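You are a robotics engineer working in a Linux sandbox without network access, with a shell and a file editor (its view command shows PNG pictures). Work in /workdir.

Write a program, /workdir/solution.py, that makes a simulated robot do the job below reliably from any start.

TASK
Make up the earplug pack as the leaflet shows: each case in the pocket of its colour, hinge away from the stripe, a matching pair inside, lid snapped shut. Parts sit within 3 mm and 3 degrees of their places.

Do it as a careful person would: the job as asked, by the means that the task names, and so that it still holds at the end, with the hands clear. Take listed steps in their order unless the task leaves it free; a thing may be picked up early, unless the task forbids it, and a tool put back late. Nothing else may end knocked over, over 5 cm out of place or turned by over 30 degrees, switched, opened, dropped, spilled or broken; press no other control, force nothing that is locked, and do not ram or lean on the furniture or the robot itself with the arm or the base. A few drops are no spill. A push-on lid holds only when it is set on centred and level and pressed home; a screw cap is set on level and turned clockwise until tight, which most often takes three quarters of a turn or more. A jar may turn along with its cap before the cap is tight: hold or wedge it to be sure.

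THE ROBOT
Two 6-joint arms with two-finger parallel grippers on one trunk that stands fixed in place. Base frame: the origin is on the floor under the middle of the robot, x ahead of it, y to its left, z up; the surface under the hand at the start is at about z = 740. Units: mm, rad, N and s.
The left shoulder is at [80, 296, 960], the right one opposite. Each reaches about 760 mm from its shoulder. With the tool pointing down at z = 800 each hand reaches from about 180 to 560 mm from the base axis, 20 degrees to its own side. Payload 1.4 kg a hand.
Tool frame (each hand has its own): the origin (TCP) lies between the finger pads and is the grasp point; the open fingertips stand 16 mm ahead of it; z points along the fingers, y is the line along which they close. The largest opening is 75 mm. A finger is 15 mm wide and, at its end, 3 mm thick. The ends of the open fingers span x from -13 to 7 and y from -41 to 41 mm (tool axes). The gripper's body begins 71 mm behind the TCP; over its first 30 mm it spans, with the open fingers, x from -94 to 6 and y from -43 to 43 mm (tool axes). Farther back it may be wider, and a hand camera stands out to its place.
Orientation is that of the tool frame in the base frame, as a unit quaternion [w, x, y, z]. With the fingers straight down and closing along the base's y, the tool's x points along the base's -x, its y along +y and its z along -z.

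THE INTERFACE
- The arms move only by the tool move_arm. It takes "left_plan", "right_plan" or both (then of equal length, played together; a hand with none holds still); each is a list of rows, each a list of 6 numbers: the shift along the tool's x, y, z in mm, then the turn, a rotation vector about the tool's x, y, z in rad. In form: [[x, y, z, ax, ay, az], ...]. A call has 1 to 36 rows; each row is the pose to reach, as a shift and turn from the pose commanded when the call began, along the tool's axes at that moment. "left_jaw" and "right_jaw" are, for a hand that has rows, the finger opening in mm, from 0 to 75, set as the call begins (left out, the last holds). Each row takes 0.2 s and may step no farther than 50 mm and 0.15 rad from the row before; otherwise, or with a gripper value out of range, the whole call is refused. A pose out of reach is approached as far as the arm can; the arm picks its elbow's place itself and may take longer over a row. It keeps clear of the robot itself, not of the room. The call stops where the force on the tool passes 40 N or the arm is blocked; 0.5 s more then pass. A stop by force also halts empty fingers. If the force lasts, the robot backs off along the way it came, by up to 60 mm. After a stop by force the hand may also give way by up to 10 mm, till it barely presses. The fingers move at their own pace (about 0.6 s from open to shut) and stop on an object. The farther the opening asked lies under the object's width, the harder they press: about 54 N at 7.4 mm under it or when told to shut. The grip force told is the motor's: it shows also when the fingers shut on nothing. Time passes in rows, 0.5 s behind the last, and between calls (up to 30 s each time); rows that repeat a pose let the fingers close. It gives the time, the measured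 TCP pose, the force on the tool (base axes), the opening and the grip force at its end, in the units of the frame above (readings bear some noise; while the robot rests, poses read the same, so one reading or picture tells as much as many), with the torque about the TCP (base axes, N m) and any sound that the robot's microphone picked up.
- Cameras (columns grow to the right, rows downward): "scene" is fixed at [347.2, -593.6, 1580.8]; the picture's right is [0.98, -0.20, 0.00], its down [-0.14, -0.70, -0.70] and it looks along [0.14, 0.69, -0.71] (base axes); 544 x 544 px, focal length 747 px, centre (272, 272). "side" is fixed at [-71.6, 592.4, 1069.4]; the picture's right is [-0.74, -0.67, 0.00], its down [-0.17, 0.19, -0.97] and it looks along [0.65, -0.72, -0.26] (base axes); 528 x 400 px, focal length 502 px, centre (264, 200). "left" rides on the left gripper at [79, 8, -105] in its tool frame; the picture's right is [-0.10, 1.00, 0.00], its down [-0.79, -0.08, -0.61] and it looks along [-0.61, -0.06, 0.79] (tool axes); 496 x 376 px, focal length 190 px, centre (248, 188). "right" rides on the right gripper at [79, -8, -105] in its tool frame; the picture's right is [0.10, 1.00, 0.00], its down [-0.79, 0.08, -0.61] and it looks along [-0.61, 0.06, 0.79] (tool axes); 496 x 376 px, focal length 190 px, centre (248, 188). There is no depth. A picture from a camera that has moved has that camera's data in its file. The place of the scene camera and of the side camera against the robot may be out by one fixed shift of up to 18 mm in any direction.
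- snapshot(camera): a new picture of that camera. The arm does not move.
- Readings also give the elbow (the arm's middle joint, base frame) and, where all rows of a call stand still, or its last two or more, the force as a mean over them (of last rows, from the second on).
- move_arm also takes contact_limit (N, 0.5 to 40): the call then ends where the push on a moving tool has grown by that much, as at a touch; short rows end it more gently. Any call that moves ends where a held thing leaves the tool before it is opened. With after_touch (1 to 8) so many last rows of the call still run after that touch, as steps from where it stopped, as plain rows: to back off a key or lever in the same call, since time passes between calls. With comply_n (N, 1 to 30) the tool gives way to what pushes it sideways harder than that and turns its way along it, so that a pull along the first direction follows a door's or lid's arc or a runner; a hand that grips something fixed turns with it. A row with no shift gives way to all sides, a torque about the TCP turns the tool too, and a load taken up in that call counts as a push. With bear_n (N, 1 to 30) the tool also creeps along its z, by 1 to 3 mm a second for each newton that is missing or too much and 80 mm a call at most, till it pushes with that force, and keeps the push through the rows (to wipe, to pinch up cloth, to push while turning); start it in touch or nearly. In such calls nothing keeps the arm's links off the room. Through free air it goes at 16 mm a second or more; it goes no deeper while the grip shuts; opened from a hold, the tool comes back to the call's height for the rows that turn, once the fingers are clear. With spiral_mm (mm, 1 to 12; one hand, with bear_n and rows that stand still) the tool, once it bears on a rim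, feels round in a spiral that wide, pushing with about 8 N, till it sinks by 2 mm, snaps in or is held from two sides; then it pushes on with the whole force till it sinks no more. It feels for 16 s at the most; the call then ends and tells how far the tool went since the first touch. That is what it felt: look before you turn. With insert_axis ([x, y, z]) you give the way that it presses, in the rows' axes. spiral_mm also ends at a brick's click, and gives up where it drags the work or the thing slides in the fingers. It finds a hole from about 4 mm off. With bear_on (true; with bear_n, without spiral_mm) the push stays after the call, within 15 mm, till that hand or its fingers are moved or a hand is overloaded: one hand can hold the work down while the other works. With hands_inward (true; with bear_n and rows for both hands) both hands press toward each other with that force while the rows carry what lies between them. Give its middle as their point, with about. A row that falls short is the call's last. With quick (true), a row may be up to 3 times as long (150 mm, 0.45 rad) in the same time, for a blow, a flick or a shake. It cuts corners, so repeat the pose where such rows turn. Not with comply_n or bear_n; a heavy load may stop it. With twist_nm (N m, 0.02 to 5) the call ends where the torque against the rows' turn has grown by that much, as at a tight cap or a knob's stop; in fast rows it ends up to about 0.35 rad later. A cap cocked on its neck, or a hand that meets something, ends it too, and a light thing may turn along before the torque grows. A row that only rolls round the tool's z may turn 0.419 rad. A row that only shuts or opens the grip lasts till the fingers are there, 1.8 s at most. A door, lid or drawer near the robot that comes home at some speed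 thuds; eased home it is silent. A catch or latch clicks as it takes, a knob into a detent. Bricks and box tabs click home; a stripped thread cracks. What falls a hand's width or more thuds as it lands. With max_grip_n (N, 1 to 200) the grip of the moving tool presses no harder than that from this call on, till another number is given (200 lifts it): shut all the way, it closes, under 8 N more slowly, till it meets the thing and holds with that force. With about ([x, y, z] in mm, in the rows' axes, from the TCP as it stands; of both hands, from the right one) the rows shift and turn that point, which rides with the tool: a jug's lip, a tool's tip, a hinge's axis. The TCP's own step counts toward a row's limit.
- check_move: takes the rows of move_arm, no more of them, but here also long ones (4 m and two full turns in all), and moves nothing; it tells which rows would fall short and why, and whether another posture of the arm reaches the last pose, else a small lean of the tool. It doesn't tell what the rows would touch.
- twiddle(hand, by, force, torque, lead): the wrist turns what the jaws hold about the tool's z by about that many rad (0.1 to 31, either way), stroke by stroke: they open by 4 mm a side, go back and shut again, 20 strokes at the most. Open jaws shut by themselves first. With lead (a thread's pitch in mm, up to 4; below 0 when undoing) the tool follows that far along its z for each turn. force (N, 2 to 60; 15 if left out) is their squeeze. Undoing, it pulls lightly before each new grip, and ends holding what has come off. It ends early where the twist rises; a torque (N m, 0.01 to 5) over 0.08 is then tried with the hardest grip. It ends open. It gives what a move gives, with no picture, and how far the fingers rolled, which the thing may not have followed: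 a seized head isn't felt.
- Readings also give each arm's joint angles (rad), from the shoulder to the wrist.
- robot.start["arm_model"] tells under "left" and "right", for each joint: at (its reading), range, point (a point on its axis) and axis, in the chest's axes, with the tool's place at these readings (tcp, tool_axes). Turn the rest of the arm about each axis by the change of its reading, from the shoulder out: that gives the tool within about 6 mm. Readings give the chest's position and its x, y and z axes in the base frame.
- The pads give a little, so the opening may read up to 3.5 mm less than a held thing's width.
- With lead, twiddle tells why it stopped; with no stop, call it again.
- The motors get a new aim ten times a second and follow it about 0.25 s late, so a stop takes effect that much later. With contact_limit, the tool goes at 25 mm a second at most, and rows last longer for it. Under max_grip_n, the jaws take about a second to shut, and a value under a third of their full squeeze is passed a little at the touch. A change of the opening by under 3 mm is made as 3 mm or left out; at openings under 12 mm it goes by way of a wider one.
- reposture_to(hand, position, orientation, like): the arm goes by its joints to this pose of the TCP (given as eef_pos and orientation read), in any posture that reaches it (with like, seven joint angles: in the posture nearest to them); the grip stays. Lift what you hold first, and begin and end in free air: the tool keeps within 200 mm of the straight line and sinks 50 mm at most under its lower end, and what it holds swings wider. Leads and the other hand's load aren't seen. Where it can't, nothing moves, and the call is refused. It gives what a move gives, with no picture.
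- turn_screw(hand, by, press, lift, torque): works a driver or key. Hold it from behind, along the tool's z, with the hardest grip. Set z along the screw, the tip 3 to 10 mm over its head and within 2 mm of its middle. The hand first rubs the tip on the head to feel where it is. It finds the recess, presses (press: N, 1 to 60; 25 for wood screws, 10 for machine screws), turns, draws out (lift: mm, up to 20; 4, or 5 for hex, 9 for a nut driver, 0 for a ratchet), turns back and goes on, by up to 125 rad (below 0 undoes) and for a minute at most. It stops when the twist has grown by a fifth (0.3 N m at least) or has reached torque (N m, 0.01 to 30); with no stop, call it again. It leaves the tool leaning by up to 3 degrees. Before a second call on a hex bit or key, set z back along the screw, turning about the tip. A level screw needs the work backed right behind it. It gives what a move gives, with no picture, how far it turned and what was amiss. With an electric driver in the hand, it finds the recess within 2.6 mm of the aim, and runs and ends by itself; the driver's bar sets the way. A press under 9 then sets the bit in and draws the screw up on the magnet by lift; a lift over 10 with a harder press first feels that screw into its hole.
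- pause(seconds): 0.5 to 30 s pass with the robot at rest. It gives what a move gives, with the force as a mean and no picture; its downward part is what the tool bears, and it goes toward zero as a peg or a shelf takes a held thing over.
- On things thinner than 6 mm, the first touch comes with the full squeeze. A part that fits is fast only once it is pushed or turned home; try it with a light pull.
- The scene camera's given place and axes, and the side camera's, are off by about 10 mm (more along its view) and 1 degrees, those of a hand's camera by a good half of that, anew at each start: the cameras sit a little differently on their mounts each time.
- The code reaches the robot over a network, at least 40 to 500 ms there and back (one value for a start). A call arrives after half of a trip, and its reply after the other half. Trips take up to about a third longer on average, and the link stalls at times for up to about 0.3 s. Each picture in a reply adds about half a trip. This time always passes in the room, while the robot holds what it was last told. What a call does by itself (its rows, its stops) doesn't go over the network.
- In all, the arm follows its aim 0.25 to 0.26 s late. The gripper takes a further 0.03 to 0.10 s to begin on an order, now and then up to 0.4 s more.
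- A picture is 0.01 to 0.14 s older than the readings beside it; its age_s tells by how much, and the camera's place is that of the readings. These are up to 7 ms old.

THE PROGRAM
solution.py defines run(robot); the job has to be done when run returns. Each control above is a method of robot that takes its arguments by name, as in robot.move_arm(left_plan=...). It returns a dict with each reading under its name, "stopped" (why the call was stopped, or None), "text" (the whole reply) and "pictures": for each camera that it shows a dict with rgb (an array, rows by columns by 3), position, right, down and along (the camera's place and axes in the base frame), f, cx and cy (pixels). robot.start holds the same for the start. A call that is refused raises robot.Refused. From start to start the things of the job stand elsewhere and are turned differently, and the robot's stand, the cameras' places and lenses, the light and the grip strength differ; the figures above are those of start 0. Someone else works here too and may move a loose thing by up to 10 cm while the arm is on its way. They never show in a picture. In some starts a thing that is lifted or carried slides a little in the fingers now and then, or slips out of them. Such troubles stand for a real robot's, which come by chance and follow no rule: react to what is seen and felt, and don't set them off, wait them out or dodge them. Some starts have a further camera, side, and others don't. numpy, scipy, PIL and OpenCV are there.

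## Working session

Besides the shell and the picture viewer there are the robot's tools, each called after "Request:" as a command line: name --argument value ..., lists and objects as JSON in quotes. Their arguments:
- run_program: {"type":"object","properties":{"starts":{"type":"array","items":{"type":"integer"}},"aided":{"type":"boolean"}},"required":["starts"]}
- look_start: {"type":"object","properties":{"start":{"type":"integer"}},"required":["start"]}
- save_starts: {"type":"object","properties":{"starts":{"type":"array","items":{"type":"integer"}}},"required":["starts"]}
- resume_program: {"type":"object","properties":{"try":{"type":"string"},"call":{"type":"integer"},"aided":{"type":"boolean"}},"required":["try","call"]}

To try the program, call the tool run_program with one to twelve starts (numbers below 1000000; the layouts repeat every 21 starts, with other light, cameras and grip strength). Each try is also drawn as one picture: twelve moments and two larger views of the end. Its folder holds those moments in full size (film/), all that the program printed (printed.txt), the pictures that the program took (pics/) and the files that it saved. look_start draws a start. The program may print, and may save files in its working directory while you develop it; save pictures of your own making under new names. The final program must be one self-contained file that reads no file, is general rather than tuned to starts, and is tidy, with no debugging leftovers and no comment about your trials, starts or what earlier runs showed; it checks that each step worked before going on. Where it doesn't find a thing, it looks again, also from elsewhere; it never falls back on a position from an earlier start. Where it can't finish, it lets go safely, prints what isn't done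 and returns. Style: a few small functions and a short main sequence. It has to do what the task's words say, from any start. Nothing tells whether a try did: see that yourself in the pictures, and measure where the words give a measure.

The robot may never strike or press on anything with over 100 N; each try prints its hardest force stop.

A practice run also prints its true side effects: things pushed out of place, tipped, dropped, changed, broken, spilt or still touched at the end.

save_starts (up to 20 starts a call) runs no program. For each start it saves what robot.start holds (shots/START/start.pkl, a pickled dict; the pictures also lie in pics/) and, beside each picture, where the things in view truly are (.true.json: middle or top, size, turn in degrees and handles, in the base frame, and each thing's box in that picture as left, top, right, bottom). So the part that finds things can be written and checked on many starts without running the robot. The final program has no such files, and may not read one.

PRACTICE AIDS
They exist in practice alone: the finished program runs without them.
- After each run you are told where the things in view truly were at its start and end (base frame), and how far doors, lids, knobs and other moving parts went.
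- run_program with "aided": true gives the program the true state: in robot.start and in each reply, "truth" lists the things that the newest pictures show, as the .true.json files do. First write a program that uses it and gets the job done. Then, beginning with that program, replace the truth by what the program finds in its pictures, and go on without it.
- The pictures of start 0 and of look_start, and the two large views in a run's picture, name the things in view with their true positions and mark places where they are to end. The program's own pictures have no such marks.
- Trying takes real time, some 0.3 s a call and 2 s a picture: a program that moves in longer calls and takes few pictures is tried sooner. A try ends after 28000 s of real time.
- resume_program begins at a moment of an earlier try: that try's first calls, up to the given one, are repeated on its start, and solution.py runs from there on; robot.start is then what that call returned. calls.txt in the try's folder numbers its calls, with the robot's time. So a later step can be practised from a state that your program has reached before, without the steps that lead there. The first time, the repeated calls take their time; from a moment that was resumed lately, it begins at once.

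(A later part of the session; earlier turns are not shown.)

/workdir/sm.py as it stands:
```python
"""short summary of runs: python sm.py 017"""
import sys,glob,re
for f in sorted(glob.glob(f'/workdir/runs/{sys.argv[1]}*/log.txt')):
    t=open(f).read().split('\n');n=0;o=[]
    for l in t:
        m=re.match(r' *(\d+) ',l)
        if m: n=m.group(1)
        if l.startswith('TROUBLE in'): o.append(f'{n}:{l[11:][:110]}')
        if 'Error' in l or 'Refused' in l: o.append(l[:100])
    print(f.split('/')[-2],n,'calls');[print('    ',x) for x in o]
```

Request:
run_program --starts '[1107,1108,1109,1110,1111,1112,1113,1114,1115,1116,1117,1118]' --aided true

```text
start 1107: the program ran to its end; ended at 708 s after 451 calls; force stops 0; side effects: none; picture: runs/052_start1107/film.png
truly, at the start (base frame, mm): tinted case middle [535.0, 245.0, 756.0], turned -90.0 degrees; silicone plug middle [438.0, -28.0, 766.0], turned -90.0 degrees; silicone plug middle [438.0, 236.0, 766.0], turned -90.0 degrees; tinted case middle [535.0, -155.0, 756.0], turned -90.0 degrees; silicone plug middle [438.0, 140.0, 766.0], turned -90.0 degrees; silicone plug middle [438.0, -124.0, 766.0], turned -90.0 degrees; tinted case middle [535.0, 315.0, 756.0], turned -90.0 degrees; silicone plug middle [438.0, 188.0, 766.0], turned -90.0 degrees; silicone plug middle [438.0, 20.0, 766.0], turned -90.0 degrees; tinted case middle [535.0, -85.0, 756.0], turned -90.0 degrees; silicone plug middle [438.0, -76.0, 766.0], turned -90.0 degrees; silicone plug middle [438.0, 284.0, 766.0], turned -90.0 degrees; red case lid middle [571.0, 245.0, 767.0], turned to 146.3 degrees (shut 0.0, open 170.0); green case lid middle [571.0, 315.0, 767.0], turned to 146.3 degrees (shut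 0.0, open 170.0); blue case lid middle [571.0, -85.0, 767.0], turned to 146.3 degrees (shut 0.0, open 170.0); earplug board middle [510.0, 80.0, 751.0], turned -90.0 degrees
truly, at the end (base frame, mm): tinted case middle [545.0, 161.0, 760.0], turned -90.0 degrees; silicone plug middle [543.0, 152.0, 763.0], turned -90.0 degrees; silicone plug middle [545.0, 168.0, 763.0], turned -91.0 degrees; tinted case middle [545.0, 106.0, 760.0], turned -90.0 degrees; silicone plug middle [544.0, 112.0, 763.0], turned -89.0 degrees; silicone plug middle [545.0, 100.0, 763.0], turned -86.0 degrees; tinted case middle [544.0, 51.0, 760.0], turned -90.0 degrees; silicone plug middle [544.0, 59.0, 763.0], turned -89.0 degrees; silicone plug middle [543.0, 42.0, 763.0], turned -90.0 degrees; tinted case middle [543.0, -4.0, 760.0], turned -90.0 degrees; silicone plug middle [544.0, -13.0, 763.0], turned -90.0 degrees; silicone plug middle [542.0, 4.0, 763.0], turned -85.0 degrees; red case lid middle [545.0, 161.0, 770.0], turned to -0.0 degrees (shut 0.0, open 170.0); yellow pyjama top middle [480.0, -566.0, 768.0], its own corners (two of the hem, then the upper outer ends) [[417.0, -548.0, 742.0], [446.0, -635.0, 742.0], [476.0, -662.0, 741.0], [436.0, -484.0, 741.0]], the middle of its top edge [580.0, -587.0, 742.0], 20% lying open; yellow case lid middle [545.0, 106.0, 770.0], turned to -0.0 degrees (shut 0.0, open 170.0); earplug board middle [510.0, 80.0, 751.0], turned -90.0 degrees
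truly, parts that move: red case lid turns from 0 (shut) to 170 (open) degrees: 146.3 at the start, -0 to 147.1 on the way, -0 at the end; green case lid turns from 0 (shut) to 170 (open) degrees: 146.3 at the start, -0 to 147.4 on the way, -0 at the end; blue case lid turns from 0 (shut) to 170 (open) degrees: 146.3 at the start, -0 to 147.5 on the way, -0 at the end; yellow case lid turns from 0 (shut) to 170 (open) degrees: 146.3 at the start, -0 to 147.4 on the way, -0 at the end
The red case is done.
The yellow case is done.
The green case is done.
The blue case is done.

start 1108: the program ran to its end; ended at 876 s after 515 calls; force stops 0; side effects: none; picture: runs/052_start1108/film.png
truly, at the start (base frame, mm): tinted case middle [535.0, 195.0, 756.0], turned -90.0 degrees; silicone plug middle [438.0, -78.0, 766.0], turned -90.0 degrees; silicone plug middle [438.0, 186.0, 766.0], turned -90.0 degrees; tinted case middle [535.0, -205.0, 756.0], turned -90.0 degrees; silicone plug middle [438.0, 90.0, 766.0], turned -90.0 degrees; silicone plug middle [438.0, -174.0, 766.0], turned -90.0 degrees; tinted case middle [535.0, 265.0, 756.0], turned -90.0 degrees; silicone plug middle [438.0, 138.0, 766.0], turned -90.0 degrees; silicone plug middle [438.0, -30.0, 766.0], turned -90.0 degrees; tinted case middle [535.0, -135.0, 756.0], turned -90.0 degrees; silicone plug middle [438.0, -126.0, 766.0], turned -90.0 degrees; silicone plug middle [438.0, 234.0, 766.0], turned -90.0 degrees; earplug board middle [510.0, 30.0, 751.0], turned -90.0 degrees; pack tray middle [540.0, 30.0, 755.0], turned -90.0 degrees; red case lid middle [571.0, 195.0, 767.0], turned to 146.3 degrees (shut 0.0, open 170.0); yellow pyjama top middle [480.0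, -616.0, 768.0], its own corners (two of the hem, then the upper outer ends) [[417.0, -598.0, 742.0], [446.0, -685.0, 742.0], [476.0, -712.0, 741.0], [436.0, -533.0, 741.0]], the middle of its top edge [580.0, -636.0, 742.0], 20% lying open
truly, at the end (base frame, mm): tinted case middle [545.0, 113.0, 760.0], turned -90.0 degrees; silicone plug middle [547.0, 105.0, 763.0], turned -89.0 degrees; silicone plug middle [545.0, 119.0, 763.0], turned -89.0 degrees; tinted case middle [545.0, 58.0, 760.0], turned -90.0 degrees; silicone plug middle [546.0, 64.0, 763.0], turned -88.0 degrees; silicone plug middle [547.0, 52.0, 763.0], turned -88.0 degrees; tinted case middle [544.0, 4.0, 760.0], turned -90.0 degrees; silicone plug middle [544.0, 10.0, 763.0], turned -88.0 degrees; silicone plug middle [542.0, -6.0, 763.0], turned -91.0 degrees; tinted case middle [545.0, -51.0, 760.0], turned -90.0 degrees; silicone plug middle [544.0, -57.0, 763.0], turned -91.0 degrees; silicone plug middle [545.0, -46.0, 763.0], turned -91.0 degrees; yellow pyjama top middle [480.0, -616.0, 768.0], its own corners (two of the hem, then the upper outer ends) [[417.0, -598.0, 742.0], [446.0, -685.0, 742.0], [476.0, -712.0, 741.0], [436.0, -533.0, 741.0]], the middle of its top edge [580.0, -636.0, 742.0], 20% lying open; red case lid middle [545.0, 113.0, 770.0], turned to -0.0 degrees (shut 0.0, open 170.0); folded pyjama top middle [673.0, -431.0, 782.0], turned 76.0 degrees; folded pyjama top middle [666.0, -428.0, 761.0], turned 75.0 degrees
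truly, parts that move: red case lid turns from 0 (shut) to 170 (open) degrees: 146.3 at the start, -0 to 147.1 on the way, -0 at the end; yellow case lid turns from 0 (shut) to 170 (open) degrees: 146.3 at the start, -0 to 147.2 on the way, -0 at the end; blue case lid turns from 0 (shut) to 170 (open) degrees: 146.3 at the start, -0 to 147.5 on the way, -0 at the end; green case lid turns from 0 (shut) to 170 (open) degrees: 146.3 at the start, -0 to 147.3 on the way, -0 at the end
The red case is done.
The yellow case is done.
The green case is done.
The blue case is done.

start 1109: the program ran to its end; ended at 860 s after 523 calls; force stops 0; side effects: none; picture: runs/052_start1109/film.png
truly, at the start (base frame, mm): tinted case middle [535.0, 195.0, 756.0], turned -90.0 degrees; silicone plug middle [438.0, -78.0, 766.0], turned -90.0 degrees; silicone plug middle [438.0, 186.0, 766.0], turned -90.0 degrees; tinted case middle [535.0, -205.0, 756.0], turned -90.0 degrees; silicone plug middle [438.0, 90.0, 766.0], turned -90.0 degrees; silicone plug middle [438.0, -174.0, 766.0], turned -90.0 degrees; tinted case middle [535.0, 265.0, 756.0], turned -90.0 degrees; silicone plug middle [438.0, 138.0, 766.0], turned -90.0 degrees; silicone plug middle [438.0, -30.0, 766.0], turned -90.0 degrees; tinted case middle [535.0, -135.0, 756.0], turned -90.0 degrees; silicone plug middle [438.0, -126.0, 766.0], turned -90.0 degrees; silicone plug middle [438.0, 234.0, 766.0], turned -90.0 degrees; blue case lid middle [571.0, -135.0, 767.0], turned to 146.3 degrees (shut 0.0, open 170.0); earplug board middle [510.0, 30.0, 751.0], turned -90.0 degrees; yellow case lid middle [571.0, -205.0, 767.0], turned to 146.3 degrees (shut 0.0, open 170.0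); pack tray middle [540.0, 30.0, 755.0], turned -90.0 degrees
truly, at the end (base frame, mm): tinted case middle [545.0, 112.0, 760.0], turned -90.0 degrees; silicone plug middle [545.0, 102.0, 763.0], turned -90.0 degrees; silicone plug middle [543.0, 118.0, 763.0], turned -89.0 degrees; tinted case middle [545.0, 58.0, 760.0], turned -90.0 degrees; silicone plug middle [542.0, 65.0, 763.0], turned -88.0 degrees; silicone plug middle [544.0, 52.0, 763.0], turned -87.0 degrees; tinted case middle [543.0, 2.0, 760.0], turned -90.0 degrees; silicone plug middle [543.0, 9.0, 763.0], turned -91.0 degrees; silicone plug middle [543.0, -3.0, 763.0], turned -91.0 degrees; tinted case middle [544.0, -52.0, 760.0], turned -90.0 degrees; silicone plug middle [543.0, -62.0, 763.0], turned -90.0 degrees; silicone plug middle [543.0, -46.0, 763.0], turned -89.0 degrees; red case lid middle [545.0, 112.0, 770.0], turned to -0.0 degrees (shut 0.0, open 170.0); folded pyjama top middle [648.0, -451.0, 782.0], turned 72.0 degrees; yellow pyjama top middle [480.0, -616.0, 768.0], its own corners (two of the hem, then the upper outer ends) [[417.0, -598.0, 742.0], [446.0, -686.0, 742.0], [476.0, -713.0, 741.0], [437.0, -532.0, 741.0]], the middle of its top edge [581.0, -636.0, 742.0], 21% lying open; folded pyjama top middle [641.0, -450.0, 761.0], turned 70.0 degrees
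truly, parts that move: blue case lid turns from 0 (shut) to 170 (open) degrees: 146.3 at the start, -0 to 147.5 on the way, -0 at the end; yellow case lid turns from 0 (shut) to 170 (open) degrees: 146.3 at the start, -0 to 147.4 on the way, -0 at the end; red case lid turns from 0 (shut) to 170 (open) degrees: 146.3 at the start, -0 to 147.3 on the way, -0 at the end; green case lid turns from 0 (shut) to 170 (open) degrees: 146.3 at the start, -0 to 147.5 on the way, -0 at the end
The red case is done.
The yellow case is done.
The green case is done.
The blue case is done.

start 1110: the program ran to its end; ended at 924 s after 554 calls; force stops 0; side effects: none; picture: runs/052_start1110/film.png
truly, at the start (base frame, mm): tinted case middle [535.0, 245.0, 756.0], turned -90.0 degrees; silicone plug middle [438.0, -28.0, 766.0], turned -90.0 degrees; silicone plug middle [438.0, 236.0, 766.0], turned -90.0 degrees; tinted case middle [535.0, -155.0, 756.0], turned -90.0 degrees; silicone plug middle [438.0, 140.0, 766.0], turned -90.0 degrees; silicone plug middle [438.0, -124.0, 766.0], turned -90.0 degrees; tinted case middle [535.0, 315.0, 756.0], turned -90.0 degrees; silicone plug middle [438.0, 188.0, 766.0], turned -90.0 degrees; silicone plug middle [438.0, 20.0, 766.0], turned -90.0 degrees; tinted case middle [535.0, -85.0, 756.0], turned -90.0 degrees; silicone plug middle [438.0, -76.0, 766.0], turned -90.0 degrees; silicone plug middle [438.0, 284.0, 766.0], turned -90.0 degrees; earplug board middle [510.0, 80.0, 751.0], turned -90.0 degrees; red case lid middle [571.0, 245.0, 767.0], turned to 146.3 degrees (shut 0.0, open 170.0); pack tray middle [540.0, 80.0, 755.0], turned -90.0 degrees; green case lid middle [571.0, 315.0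, 767.0], turned to 146.3 degrees (shut 0.0, open 170.0)
truly, at the end (base frame, mm): tinted case middle [544.0, 162.0, 760.0], turned -90.0 degrees; silicone plug middle [545.0, 157.0, 763.0], turned -90.0 degrees; silicone plug middle [545.0, 169.0, 763.0], turned -91.0 degrees; tinted case middle [544.0, 108.0, 760.0], turned -90.0 degrees; silicone plug middle [544.0, 115.0, 763.0], turned -90.0 degrees; silicone plug middle [545.0, 102.0, 763.0], turned -88.0 degrees; tinted case middle [543.0, 53.0, 760.0], turned -90.0 degrees; silicone plug middle [543.0, 59.0, 763.0], turned -88.0 degrees; silicone plug middle [544.0, 46.0, 763.0], turned -86.0 degrees; tinted case middle [543.0, -3.0, 760.0], turned -90.0 degrees; silicone plug middle [544.0, -8.0, 763.0], turned -87.0 degrees; silicone plug middle [546.0, 4.0, 763.0], turned -91.0 degrees; red case lid middle [543.0, 162.0, 770.0], turned to -0.0 degrees (shut 0.0, open 170.0); yellow pyjama top middle [479.0, -566.0, 769.0], its own corners (two of the hem, then the upper outer ends) [[417.0, -548.0, 742.0], [446.0, -636.0, 742.0], [476.0, -663.0, 741.0], [436.0, -482.0, 741.0]], the middle of its top edge [580.0, -588.0, 754.0], 20% lying open; yellow case lid middle [543.0, 108.0, 770.0], turned to -0.0 degrees (shut 0.0, open 170.0); earplug board middle [510.0, 80.0, 751.0], turned -90.0 degrees
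truly, parts that move: red case lid turns from 0 (shut) to 170 (open) degrees: 146.3 at the start, -0 to 147.2 on the way, -0 at the end; green case lid turns from 0 (shut) to 170 (open) degrees: 146.3 at the start, -0 to 147.6 on the way, -0 at the end; yellow case lid turns from 0 (shut) to 170 (open) degrees: 146.3 at the start, -0 to 147.7 on the way, -0 at the end; blue case lid turns from 0 (shut) to 170 (open) degrees: 146.3 at the start, -0 to 147.7 on the way, -0 at the end
The red case is done.
The yellow case is done.
The green case is done.
The blue case is done.

start 1111: the program ran to its end; ended at 855 s after 520 calls; force stops 0; side effects: none; picture: runs/052_start1111/film.png
truly, at the start (base frame, mm): tinted case middle [535.0, 195.0, 756.0], turned -90.0 degrees; silicone plug middle [438.0, -78.0, 766.0], turned -90.0 degrees; silicone plug middle [438.0, 186.0, 766.0], turned -90.0 degrees; tinted case middle [535.0, -205.0, 756.0], turned -90.0 degrees; silicone plug middle [438.0, 90.0, 766.0], turned -90.0 degrees; silicone plug middle [438.0, -174.0, 766.0], turned -90.0 degrees; tinted case middle [535.0, 265.0, 756.0], turned -90.0 degrees; silicone plug middle [438.0, 138.0, 766.0], turned -90.0 degrees; silicone plug middle [438.0, -30.0, 766.0], turned -90.0 degrees; tinted case middle [535.0, -135.0, 756.0], turned -90.0 degrees; silicone plug middle [438.0, -126.0, 766.0], turned -90.0 degrees; silicone plug middle [438.0, 234.0, 766.0], turned -90.0 degrees; yellow pyjama top middle [480.0, -616.0, 768.0], its own corners (two of the hem, then the upper outer ends) [[417.0, -598.0, 742.0], [446.0, -685.0, 742.0], [476.0, -712.0, 741.0], [436.0, -533.0, 741.0]], the middle of its top edge [580.0, -636.0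, 742.0], 20% lying open; earplug board middle [510.0, 30.0, 751.0], turned -90.0 degrees; pack tray middle [540.0, 30.0, 755.0], turned -90.0 degrees; red case lid middle [571.0, 195.0, 767.0], turned to 146.3 degrees (shut 0.0, open 170.0)
truly, at the end (base frame, mm): tinted case middle [544.0, 113.0, 760.0], turned -90.0 degrees; silicone plug middle [544.0, 103.0, 763.0], turned -89.0 degrees; silicone plug middle [544.0, 115.0, 763.0], turned -89.0 degrees; tinted case middle [544.0, 58.0, 760.0], turned -90.0 degrees; silicone plug middle [545.0, 63.0, 763.0], turned -91.0 degrees; silicone plug middle [544.0, 51.0, 763.0], turned -90.0 degrees; tinted case middle [543.0, 3.0, 760.0], turned -90.0 degrees; silicone plug middle [544.0, 8.0, 763.0], turned -91.0 degrees; silicone plug middle [543.0, -4.0, 763.0], turned -91.0 degrees; tinted case middle [545.0, -51.0, 760.0], turned -90.0 degrees; silicone plug middle [545.0, -57.0, 763.0], turned -88.0 degrees; silicone plug middle [545.0, -45.0, 763.0], turned -89.0 degrees; red case lid middle [544.0, 113.0, 770.0], turned to -0.0 degrees (shut 0.0, open 170.0); blue case lid middle [545.0, -51.0, 770.0], turned to -0.0 degrees (shut 0.0, open 170.0); yellow pyjama top middle [480.0, -616.0, 768.0], its own corners (two of the hem, then the upper outer ends) [[417.0, -598.0, 742.0], [446.0, -685.0, 742.0], [476.0, -712.0, 741.0], [436.0, -533.0, 741.0]], the middle of its top edge [580.0, -636.0, 742.0], 20% lying open; yellow case lid middle [544.0, 58.0, 770.0], turned to -0.0 degrees (shut 0.0, open 170.0)
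truly, parts that move: red case lid turns from 0 (shut) to 170 (open) degrees: 146.3 at the start, -0 to 147.3 on the way, -0 at the end; yellow case lid turns from 0 (shut) to 170 (open) degrees: 146.3 at the start, -0 to 147.3 on the way, -0 at the end; blue case lid turns from 0 (shut) to 170 (open) degrees: 146.3 at the start, -0 to 147.5 on the way, -0 at the end; green case lid turns from 0 (shut) to 170 (open) degrees: 146.3 at the start, -0 to 147.9 on the way, -0 at the end
The red case is done.
The yellow case is done.
The green case is done.
The blue case is done.

start 1112: the program ran to its end; ended at 797 s after 503 calls; force stops 0; side effects: none; picture: runs/052_start1112/film.png
truly, at the start (base frame, mm): tinted case middle [535.0, 195.0, 756.0], turned -90.0 degrees; silicone plug middle [438.0, -78.0, 766.0], turned -90.0 degrees; silicone plug middle [438.0, 186.0, 766.0], turned -90.0 degrees; tinted case middle [535.0, -205.0, 756.0], turned -90.0 degrees; silicone plug middle [438.0, 90.0, 766.0], turned -90.0 degrees; silicone plug middle [438.0, -174.0, 766.0], turned -90.0 degrees; tinted case middle [535.0, 265.0, 756.0], turned -90.0 degrees; silicone plug middle [438.0, 138.0, 766.0], turned -90.0 degrees; silicone plug middle [438.0, -30.0, 766.0], turned -90.0 degrees; tinted case middle [535.0, -135.0, 756.0], turned -90.0 degrees; silicone plug middle [438.0, -126.0, 766.0], turned -90.0 degrees; silicone plug middle [438.0, 234.0, 766.0], turned -90.0 degrees; red case lid middle [571.0, 195.0, 767.0], turned to 146.3 degrees (shut 0.0, open 170.0); green case lid middle [571.0, 265.0, 767.0], turned to 146.3 degrees (shut 0.0, open 170.0); earplug board middle [510.0, 30.0, 751.0], turned -90.0 degrees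; pack tray middle [540.0, 30.0, 755.0], turned -90.0 degrees
truly, at the end (base frame, mm): tinted case middle [545.0, 113.0, 760.0], turned -90.0 degrees; silicone plug middle [546.0, 107.0, 763.0], turned -92.0 degrees; silicone plug middle [547.0, 119.0, 763.0], turned -91.0 degrees; tinted case middle [545.0, 57.0, 760.0], turned -90.0 degrees; silicone plug middle [545.0, 64.0, 763.0], turned -89.0 degrees; silicone plug middle [545.0, 48.0, 763.0], turned -90.0 degrees; tinted case middle [543.0, 3.0, 760.0], turned -90.0 degrees; silicone plug middle [542.0, 9.0, 763.0], turned -91.0 degrees; silicone plug middle [542.0, -2.0, 763.0], turned -91.0 degrees; tinted case middle [545.0, -52.0, 760.0], turned -90.0 degrees; silicone plug middle [544.0, -62.0, 763.0], turned -90.0 degrees; silicone plug middle [543.0, -46.0, 763.0], turned -86.0 degrees; red case lid middle [545.0, 113.0, 770.0], turned to -0.0 degrees (shut 0.0, open 170.0); yellow pyjama top middle [480.0, -616.0, 768.0], its own corners (two of the hem, then the upper outer ends) [[417.0, -598.0, 742.0], [446.0, -685.0, 742.0], [476.0, -712.0, 741.0], [436.0, -533.0, 741.0]], the middle of its top edge [580.0, -636.0, 742.0], 20% lying open; blue case lid middle [545.0, -52.0, 770.0], turned to -0.0 degrees (shut 0.0, open 170.0); yellow case lid middle [545.0, 57.0, 770.0], turned to -0.0 degrees (shut 0.0, open 170.0)
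truly, parts that move: red case lid turns from 0 (shut) to 170 (open) degrees: 146.3 at the start, -0 to 147.1 on the way, -0 at the end; green case lid turns from 0 (shut) to 170 (open) degrees: 146.3 at the start, -0 to 147.2 on the way, -0 at the end; yellow case lid turns from 0 (shut) to 170 (open) degrees: 146.3 at the start, -0 to 147.2 on the way, -0 at the end; blue case lid turns from 0 (shut) to 170 (open) degrees: 146.3 at the start, -0 to 147.4 on the way, -0 at the end
The red case is done.
The yellow case is done.
The green case is done.
The blue case is done.

start 1113: the program ran to its end; ended at 1065 s after 697 calls; force stops 0; side effects: none; picture: runs/052_start1113/film.png
truly, at the start (base frame, mm): tinted case middle [535.0, 245.0, 756.0], turned -90.0 degrees; silicone plug middle [438.0, -28.0, 766.0], turned -90.0 degrees; silicone plug middle [438.0, 236.0, 766.0], turned -90.0 degrees; tinted case middle [535.0, -155.0, 756.0], turned -90.0 degrees; silicone plug middle [438.0, 140.0, 766.0], turned -90.0 degrees; silicone plug middle [438.0, -124.0, 766.0], turned -90.0 degrees; tinted case middle [535.0, 315.0, 756.0], turned -90.0 degrees; silicone plug middle [438.0, 188.0, 766.0], turned -90.0 degrees; silicone plug middle [438.0, 20.0, 766.0], turned -90.0 degrees; tinted case middle [535.0, -85.0, 756.0], turned -90.0 degrees; silicone plug middle [438.0, -76.0, 766.0], turned -90.0 degrees; silicone plug middle [438.0, 284.0, 766.0], turned -90.0 degrees; yellow pyjama top middle [480.0, -566.0, 768.0], its own corners (two of the hem, then the upper outer ends) [[417.0, -548.0, 742.0], [446.0, -635.0, 742.0], [476.0, -662.0, 741.0], [436.0, -483.0, 741.0]], the middle of its top edge [580.0, -586.0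, 742.0], 20% lying open; earplug board middle [510.0, 80.0, 751.0], turned -90.0 degrees; pack tray middle [540.0, 80.0, 755.0], turned -90.0 degrees; red case lid middle [571.0, 245.0, 767.0], turned to 146.3 degrees (shut 0.0, open 170.0)
truly, at the end (base frame, mm): tinted case middle [545.0, 162.0, 760.0], turned -90.0 degrees; silicone plug middle [546.0, 169.0, 763.0], turned -90.0 degrees; silicone plug middle [547.0, 157.0, 763.0], turned -90.0 degrees; tinted case middle [544.0, 107.0, 760.0], turned -90.0 degrees; silicone plug middle [544.0, 113.0, 763.0], turned -92.0 degrees; silicone plug middle [546.0, 102.0, 763.0], turned -92.0 degrees; tinted case middle [544.0, 53.0, 760.0], turned -90.0 degrees; silicone plug middle [544.0, 58.0, 763.0], turned -88.0 degrees; silicone plug middle [544.0, 43.0, 763.0], turned -90.0 degrees; tinted case middle [544.0, -2.0, 760.0], turned -90.0 degrees; silicone plug middle [544.0, -7.0, 763.0], turned -92.0 degrees; silicone plug middle [544.0, 4.0, 763.0], turned -91.0 degrees; yellow pyjama top middle [480.0, -566.0, 768.0], its own corners (two of the hem, then the upper outer ends) [[417.0, -548.0, 742.0], [446.0, -635.0, 742.0], [476.0, -662.0, 741.0], [436.0, -483.0, 741.0]], the middle of its top edge [580.0, -586.0, 742.0], 20% lying open; red case lid middle [545.0, 162.0, 770.0], turned to -0.0 degrees (shut 0.0, open 170.0); yellow case lid middle [544.0, 107.0, 770.0], turned to -0.0 degrees (shut 0.0, open 170.0); earplug board middle [510.0, 80.0, 751.0], turned -90.0 degrees
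truly, parts that move: red case lid turns from 0 (shut) to 170 (open) degrees: 146.3 at the start, -0 to 147.3 on the way, -0 at the end; yellow case lid turns from 0 (shut) to 170 (open) degrees: 146.3 at the start, -0 to 147.8 on the way, -0 at the end; green case lid turns from 0 (shut) to 170 (open) degrees: 146.3 at the start, -0 to 147.6 on the way, -0 at the end; blue case lid turns from 0 (shut) to 170 (open) degrees: 146.3 at the start, -0 to 147.7 on the way, -0 at the end
The red case is done.
The yellow case is done.
The green case is done.
The blue case is done.

start 1114: the program ran to its end; ended at 821 s after 482 calls; force stops 0; side effects: none; picture: runs/052_start1114/film.png
truly, at the start (base frame, mm): tinted case middle [535.0, 145.0, 756.0], turned -90.0 degrees; silicone plug middle [438.0, -128.0, 766.0], turned -90.0 degrees; silicone plug middle [438.0, 136.0, 766.0], turned -90.0 degrees; tinted case middle [535.0, -255.0, 756.0], turned -90.0 degrees; silicone plug middle [438.0, 40.0, 766.0], turned -90.0 degrees; silicone plug middle [438.0, -224.0, 766.0], turned -90.0 degrees; tinted case middle [535.0, 215.0, 756.0], turned -90.0 degrees; silicone plug middle [438.0, 88.0, 766.0], turned -90.0 degrees; silicone plug middle [438.0, -80.0, 766.0], turned -90.0 degrees; tinted case middle [535.0, -185.0, 756.0], turned -90.0 degrees; silicone plug middle [438.0, -176.0, 766.0], turned -90.0 degrees; silicone plug middle [438.0, 184.0, 766.0], turned -90.0 degrees; yellow pyjama top middle [480.0, -666.0, 768.0], its own corners (two of the hem, then the upper outer ends) [[417.0, -648.0, 742.0], [446.0, -736.0, 742.0], [477.0, -763.0, 741.0], [437.0, -583.0, 741.0]], the middle of its top edge [583.0, -689.0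, 754.0], 21% lying open; yellow case lid middle [571.0, -255.0, 767.0], turned to 146.3 degrees (shut 0.0, open 170.0); green case lid middle [571.0, 215.0, 767.0], turned to 146.3 degrees (shut 0.0, open 170.0)
truly, at the end (base frame, mm): tinted case middle [544.0, 63.0, 760.0], turned -90.0 degrees; silicone plug middle [546.0, 57.0, 763.0], turned -85.0 degrees; silicone plug middle [544.0, 70.0, 763.0], turned -82.0 degrees; tinted case middle [544.0, 8.0, 760.0], turned -90.0 degrees; silicone plug middle [544.0, 14.0, 763.0], turned -91.0 degrees; silicone plug middle [546.0, -2.0, 763.0], turned -90.0 degrees; tinted case middle [545.0, -46.0, 760.0], turned -90.0 degrees; silicone plug middle [545.0, -40.0, 763.0], turned -90.0 degrees; silicone plug middle [544.0, -56.0, 763.0], turned -90.0 degrees; tinted case middle [546.0, -101.0, 760.0], turned -90.0 degrees; silicone plug middle [546.0, -107.0, 763.0], turned -91.0 degrees; silicone plug middle [546.0, -95.0, 763.0], turned -91.0 degrees; blue case lid middle [545.0, -101.0, 770.0], turned to -0.0 degrees (shut 0.0, open 170.0); red case lid middle [544.0, 63.0, 770.0], turned to -0.0 degrees (shut 0.0, open 170.0); green case lid middle [545.0, -46.0, 770.0], turned to -0.0 degrees (shut 0.0, open 170.0); yellow pyjama top middle [480.0, -666.0, 768.0], its own corners (two of the hem, then the upper outer ends) [[417.0, -648.0, 742.0], [446.0, -736.0, 742.0], [477.0, -763.0, 741.0], [437.0, -583.0, 741.0]], the middle of its top edge [583.0, -689.0, 754.0], 21% lying open
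truly, parts that move: yellow case lid turns from 0 (shut) to 170 (open) degrees: 146.3 at the start, -0 to 147.2 on the way, -0 at the end; green case lid turns from 0 (shut) to 170 (open) degrees: 146.3 at the start, -0 to 147.4 on the way, -0 at the end; blue case lid turns from 0 (shut) to 170 (open) degrees: 146.3 at the start, -0 to 147.5 on the way, -0 at the end; red case lid turns from 0 (shut) to 170 (open) degrees: 146.3 at the start, -0 to 147.2 on the way, -0 at the end
The red case is done.
The yellow case is done.
The green case is done.
The blue case is done.

start 1115: the program ran to its end; ended at 1243 s after 803 calls; force stops 0; side effects: none; picture: runs/052_start1115/film.png
truly, at the start (base frame, mm): tinted case middle [535.0, 245.0, 756.0], turned -90.0 degrees; silicone plug middle [438.0, -28.0, 766.0], turned -90.0 degrees; silicone plug middle [438.0, 236.0, 766.0], turned -90.0 degrees; tinted case middle [535.0, -155.0, 756.0], turned -90.0 degrees; silicone plug middle [438.0, 140.0, 766.0], turned -90.0 degrees; silicone plug middle [438.0, -124.0, 766.0], turned -90.0 degrees; tinted case middle [535.0, 315.0, 756.0], turned -90.0 degrees; silicone plug middle [438.0, 188.0, 766.0], turned -90.0 degrees; silicone plug middle [438.0, 20.0, 766.0], turned -90.0 degrees; tinted case middle [535.0, -85.0, 756.0], turned -90.0 degrees; silicone plug middle [438.0, -76.0, 766.0], turned -90.0 degrees; silicone plug middle [438.0, 284.0, 766.0], turned -90.0 degrees; yellow pyjama top middle [480.0, -566.0, 768.0], its own corners (two of the hem, then the upper outer ends) [[417.0, -548.0, 742.0], [446.0, -635.0, 742.0], [476.0, -662.0, 741.0], [436.0, -484.0, 741.0]], the middle of its top edge [580.0, -588.0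, 742.0], 20% lying open; earplug board middle [510.0, 80.0, 751.0], turned -90.0 degrees; red case lid middle [571.0, 245.0, 767.0], turned to 146.3 degrees (shut 0.0, open 170.0); pack tray middle [540.0, 80.0, 755.0], turned -90.0 degrees
truly, at the end (base frame, mm): tinted case middle [544.0, 162.0, 760.0], turned -90.0 degrees; silicone plug middle [546.0, 157.0, 763.0], turned -89.0 degrees; silicone plug middle [545.0, 169.0, 763.0], turned -91.0 degrees; tinted case middle [445.0, 75.0, 762.0], turned -81.0 degrees; silicone plug middle [450.0, 68.0, 763.0], turned -71.0 degrees; silicone plug middle [438.0, -124.0, 766.0], turned -90.0 degrees; tinted case middle [473.0, 77.0, 766.0], turned -89.0 degrees; silicone plug middle [545.0, 58.0, 761.0], turned -84.0 degrees; silicone plug middle [549.0, 41.0, 761.0], turned -88.0 degrees; tinted case middle [544.0, -3.0, 760.0], turned -90.0 degrees; silicone plug middle [543.0, -12.0, 763.0], turned -101.0 degrees; silicone plug middle [545.0, 5.0, 763.0], turned -91.0 degrees; yellow pyjama top middle [480.0, -566.0, 768.0], its own corners (two of the hem, then the upper outer ends) [[417.0, -548.0, 742.0], [446.0, -635.0, 742.0], [476.0, -662.0, 741.0], [436.0, -484.0, 741.0]], the middle of its top edge [580.0, -588.0, 742.0], 20% lying open; red case lid middle [544.0, 162.0, 770.0], turned to -0.0 degrees (shut 0.0, open 170.0); yellow case lid middle [481.0, 81.0, 754.0], turned to 161.3 degrees (shut 0.0, open 170.0); green case lid middle [511.0, 78.0, 767.0], turned to 151.6 degrees (shut 0.0, open 170.0)
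truly, parts that move: red case lid turns from 0 (shut) to 170 (open) degrees: 146.3 at the start, -0 to 149.2 on the way, -0 at the end; green case lid turns from 0 (shut) to 170 (open) degrees: 146.3 at the start, 138.5 to 152.1 on the way, 151.6 at the end; yellow case lid turns from 0 (shut) to 170 (open) degrees: 146.3 at the start, 146.3 to 168.3 on the way, 161.3 at the end; blue case lid turns from 0 (shut) to 170 (open) degrees: 146.3 at the start, -0 to 149.2 on the way, -0 at the end
The red case is done.
The yellow case is not done: the yellow case isn't to be seen.
The green case is not done: the green case isn't where it was.
The blue case is done.

start 1116: the program ran to its end; ended at 817 s after 497 calls; force stops 0; side effects: none; picture: runs/052_start1116/film.png
truly, at the start (base frame, mm): tinted case middle [535.0, 195.0, 756.0], turned -90.0 degrees; silicone plug middle [438.0, -78.0, 766.0], turned -90.0 degrees; silicone plug middle [438.0, 186.0, 766.0], turned -90.0 degrees; tinted case middle [535.0, -205.0, 756.0], turned -90.0 degrees; silicone plug middle [438.0, 90.0, 766.0], turned -90.0 degrees; silicone plug middle [438.0, -174.0, 766.0], turned -90.0 degrees; tinted case middle [535.0, 265.0, 756.0], turned -90.0 degrees; silicone plug middle [438.0, 138.0, 766.0], turned -90.0 degrees; silicone plug middle [438.0, -30.0, 766.0], turned -90.0 degrees; tinted case middle [535.0, -135.0, 756.0], turned -90.0 degrees; silicone plug middle [438.0, -126.0, 766.0], turned -90.0 degrees; silicone plug middle [438.0, 234.0, 766.0], turned -90.0 degrees; blue case lid middle [571.0, -135.0, 767.0], turned to 146.3 degrees (shut 0.0, open 170.0); earplug board middle [510.0, 30.0, 751.0], turned -90.0 degrees; yellow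 case lid middle [571.0, -205.0, 767.0], turned to 146.3 degrees (shut 0.0, open 170.0); pack tray middle [540.0, 30.0, 755.0], turned -90.0 degrees
truly, at the end (base frame, mm): tinted case middle [544.0, 112.0, 760.0], turned -90.0 degrees; silicone plug middle [545.0, 106.0, 763.0], turned -89.0 degrees; silicone plug middle [543.0, 118.0, 763.0], turned -90.0 degrees; tinted case middle [544.0, 57.0, 760.0], turned -90.0 degrees; silicone plug middle [546.0, 63.0, 763.0], turned -91.0 degrees; silicone plug middle [545.0, 52.0, 763.0], turned -90.0 degrees; tinted case middle [543.0, 3.0, 760.0], turned -90.0 degrees; silicone plug middle [544.0, 9.0, 763.0], turned -90.0 degrees; silicone plug middle [541.0, -7.0, 763.0], turned -90.0 degrees; tinted case middle [545.0, -51.0, 760.0], turned -90.0 degrees; silicone plug middle [544.0, -58.0, 763.0], turned -87.0 degrees; silicone plug middle [546.0, -46.0, 763.0], turned -88.0 degrees; red case lid middle [544.0, 112.0, 770.0], turned to -0.0 degrees (shut 0.0, open 170.0); yellow case lid middle [544.0, 57.0, 770.0], turned to -0.0 degrees (shut 0.0, open 170.0); yellow pyjama top middle [480.0, -616.0, 768.0], its own corners (two of the hem, then the upper outer ends) [[417.0, -598.0, 742.0], [446.0, -685.0, 742.0], [476.0, -712.0, 741.0], [436.0, -534.0, 741.0]], the middle of its top edge [580.0, -637.0, 742.0], 20% lying open; blue case lid middle [545.0, -51.0, 770.0], turned to -0.0 degrees (shut 0.0, open 170.0)
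truly, parts that move: blue case lid turns from 0 (shut) to 170 (open) degrees: 146.3 at the start, -0 to 147.4 on the way, -0 at the end; yellow case lid turns from 0 (shut) to 170 (open) degrees: 146.3 at the start, -0 to 147.2 on the way, -0 at the end; green case lid turns from 0 (shut) to 170 (open) degrees: 146.3 at the start, -0 to 147.3 on the way, -0 at the end; red case lid turns from 0 (shut) to 170 (open) degrees: 146.3 at the start, -0 to 147.1 on the way, -0 at the end
The red case is done.
The yellow case is done.
The green case is done.
The blue case is done.

start 1117: the program ran to its end; ended at 796 s after 489 calls; force stops 0; side effects: none; picture: runs/052_start1117/film.png
truly, at the start (base frame, mm): tinted case middle [535.0, 95.0, 756.0], turned -90.0 degrees; silicone plug middle [438.0, -178.0, 766.0], turned -90.0 degrees; silicone plug middle [438.0, 86.0, 766.0], turned -90.0 degrees; tinted case middle [535.0, -305.0, 756.0], turned -90.0 degrees; silicone plug middle [438.0, -10.0, 766.0], turned -90.0 degrees; silicone plug middle [438.0, -274.0, 766.0], turned -90.0 degrees; tinted case middle [535.0, 165.0, 756.0], turned -90.0 degrees; silicone plug middle [438.0, 38.0, 766.0], turned -90.0 degrees; silicone plug middle [438.0, -130.0, 766.0], turned -90.0 degrees; tinted case middle [535.0, -235.0, 756.0], turned -90.0 degrees; silicone plug middle [438.0, -226.0, 766.0], turned -90.0 degrees; silicone plug middle [438.0, 134.0, 766.0], turned -90.0 degrees; red case lid middle [571.0, 95.0, 767.0], turned to 146.3 degrees (shut 0.0, open 170.0); green case lid middle [571.0, 165.0, 767.0], turned to 146.3 degrees (shut 0.0, open 170.0); earplug board middle [510.0, -70.0, 751.0], turned -90.0 degrees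; pack tray middle [540.0, -70.0, 755.0], turned -90.0 degrees
truly, at the end (base frame, mm): tinted case middle [544.0, 12.0, 760.0], turned -90.0 degrees; silicone plug middle [542.0, 7.0, 763.0], turned -91.0 degrees; silicone plug middle [544.0, 19.0, 763.0], turned -91.0 degrees; tinted case middle [544.0, -42.0, 760.0], turned -90.0 degrees; silicone plug middle [544.0, -37.0, 763.0], turned -89.0 degrees; silicone plug middle [545.0, -51.0, 763.0], turned -90.0 degrees; tinted case middle [544.0, -97.0, 760.0], turned -90.0 degrees; silicone plug middle [545.0, -91.0, 763.0], turned -90.0 degrees; silicone plug middle [544.0, -103.0, 763.0], turned -91.0 degrees; tinted case middle [544.0, -152.0, 760.0], turned -90.0 degrees; silicone plug middle [543.0, -162.0, 763.0], turned -89.0 degrees; silicone plug middle [543.0, -146.0, 763.0], turned -86.0 degrees; blue case lid middle [544.0, -152.0, 770.0], turned to -0.0 degrees (shut 0.0, open 170.0); green case lid middle [543.0, -97.0, 770.0], turned to -0.0 degrees (shut 0.0, open 170.0); earplug board middle [510.0, -70.0, 751.0], turned -90.0 degrees; pack tray middle [539.0, -70.0, 755.0], turned -90.0 degrees
truly, parts that move: red case lid turns from 0 (shut) to 170 (open) degrees: 146.3 at the start, -0 to 147.3 on the way, -0 at the end; green case lid turns from 0 (shut) to 170 (open) degrees: 146.3 at the start, -0 to 147.8 on the way, -0 at the end; yellow case lid turns from 0 (shut) to 170 (open) degrees: 146.3 at the start, -0 to 147.2 on the way, -0 at the end; blue case lid turns from 0 (shut) to 170 (open) degrees: 146.3 at the start, -0 to 147.3 on the way, -0 at the end
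The red case is done.
The yellow case is done.
The green case is done.
The blue case is done.

start 1118: the program ran to its end; ended at 901 s after 541 calls; force stops 0; side effects: none; picture: runs/052_start1118/film.png
truly, at the start (base frame, mm): tinted case middle [535.0, 195.0, 756.0], turned -90.0 degrees; silicone plug middle [438.0, -78.0, 766.0], turned -90.0 degrees; silicone plug middle [438.0, 186.0, 766.0], turned -90.0 degrees; tinted case middle [535.0, -205.0, 756.0], turned -90.0 degrees; silicone plug middle [438.0, 90.0, 766.0], turned -90.0 degrees; silicone plug middle [438.0, -174.0, 766.0], turned -90.0 degrees; tinted case middle [535.0, 265.0, 756.0], turned -90.0 degrees; silicone plug middle [438.0, 138.0, 766.0], turned -90.0 degrees; silicone plug middle [438.0, -30.0, 766.0], turned -90.0 degrees; tinted case middle [535.0, -135.0, 756.0], turned -90.0 degrees; silicone plug middle [438.0, -126.0, 766.0], turned -90.0 degrees; silicone plug middle [438.0, 234.0, 766.0], turned -90.0 degrees; yellow pyjama top middle [480.0, -616.0, 768.0], its own corners (two of the hem, then the upper outer ends) [[417.0, -598.0, 742.0], [446.0, -685.0, 742.0], [476.0, -712.0, 741.0], [436.0, -533.0, 741.0]], the middle of its top edge [580.0, -636.0, 742.0], 20% lying open; yellow case lid middle [571.0, -205.0, 767.0], turned to 146.3 degrees (shut 0.0, open 170.0); folded pyjama top middle [678.0, -466.0, 782.0], turned 65.0 degrees; green case lid middle [571.0, 265.0, 767.0], turned to 146.3 degrees (shut 0.0, open 170.0)
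truly, at the end (base frame, mm): tinted case middle [545.0, 113.0, 760.0], turned -90.0 degrees; silicone plug middle [547.0, 109.0, 763.0], turned -91.0 degrees; silicone plug middle [545.0, 120.0, 763.0], turned -90.0 degrees; tinted case middle [545.0, 58.0, 760.0], turned -90.0 degrees; silicone plug middle [544.0, 65.0, 763.0], turned -89.0 degrees; silicone plug middle [546.0, 49.0, 763.0], turned -90.0 degrees; tinted case middle [543.0, 4.0, 760.0], turned -90.0 degrees; silicone plug middle [545.0, 10.0, 763.0], turned -89.0 degrees; silicone plug middle [544.0, -6.0, 763.0], turned -90.0 degrees; tinted case middle [545.0, -51.0, 760.0], turned -90.0 degrees; silicone plug middle [544.0, -56.0, 763.0], turned -91.0 degrees; silicone plug middle [545.0, -44.0, 763.0], turned -91.0 degrees; red case lid middle [545.0, 113.0, 770.0], turned to -0.0 degrees (shut 0.0, open 170.0); yellow pyjama top middle [480.0, -616.0, 768.0], its own corners (two of the hem, then the upper outer ends) [[417.0, -598.0, 742.0], [446.0, -685.0, 742.0], [476.0, -712.0, 741.0], [436.0, -533.0, 741.0]], the middle of its top edge [580.0, -636.0, 742.0], 20% lying open; folded pyjama top middle [678.0, -466.0, 782.0], turned 65.0 degrees; folded pyjama top middle [672.0, -470.0, 761.0], turned 63.0 degrees
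truly, parts that move: yellow case lid turns from 0 (shut) to 170 (open) degrees: 146.3 at the start, -0 to 147.2 on the way, -0 at the end; green case lid turns from 0 (shut) to 170 (open) degrees: 146.3 at the start, -0 to 147.3 on the way, -0 at the end; blue case lid turns from 0 (shut) to 170 (open) degrees: 146.3 at the start, -0 to 147.4 on the way, -0 at the end; red case lid turns from 0 (shut) to 170 (open) degrees: 146.3 at the start, -0 to 147.1 on the way, -0 at the end
The red case is done.
The yellow case is done.
The green case is done.
The blue case is done.
```

```bash
cd /workdir && python sm.py 052 | cut -c1-110
```

```text
052_start1107 451 calls
052_start1108 515 calls
052_start1109 523 calls
052_start1110 554 calls
052_start1111 520 calls
052_start1112 503 calls
052_start1113 697 calls
     188:pick the red pair isn't where it was
     218:pick the red plug isn't where it was
     244:pick the red plug isn't where it was
     272:pick the red plug isn't where it was
     294:pick the red plug isn't where it was
052_start1114 482 calls
052_start1115 803 calls
     60:pick the yellow case isn't where it was
     64:pick the yellow case isn't where it was
     69:pick the yellow case isn't where it was
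     74:pick the yellow case isn't where it was
     79:pick the yellow case isn't where it was
     93:pick the yellow case isn't where it was
     223:pick the yellow case isn't where it was
     339:put the yellow plug doesn't go down into its place
     417:fill_case the green case has left its pocket
     558:put the green case doesn't go down into its place
     568:pick the green case isn't where it was
     574:pick the green case isn't where it was
     578:pick the green case isn't where it was
     590:pick the green case isn't where it was
     667:pick the yellow plug isn't where it was
     671:pick the yellow plug isn't where it was
     676:pick the green case isn't where it was
     682:pick the green case isn't where it was
     735:search the yellow case isn't to be seen
     769:search the yellow case isn't to be seen
     784:pick the green case isn't where it was
     798:pick the green case isn't where it was
052_start1116 497 calls
052_start1117 489 calls
052_start1118 541 calls
```

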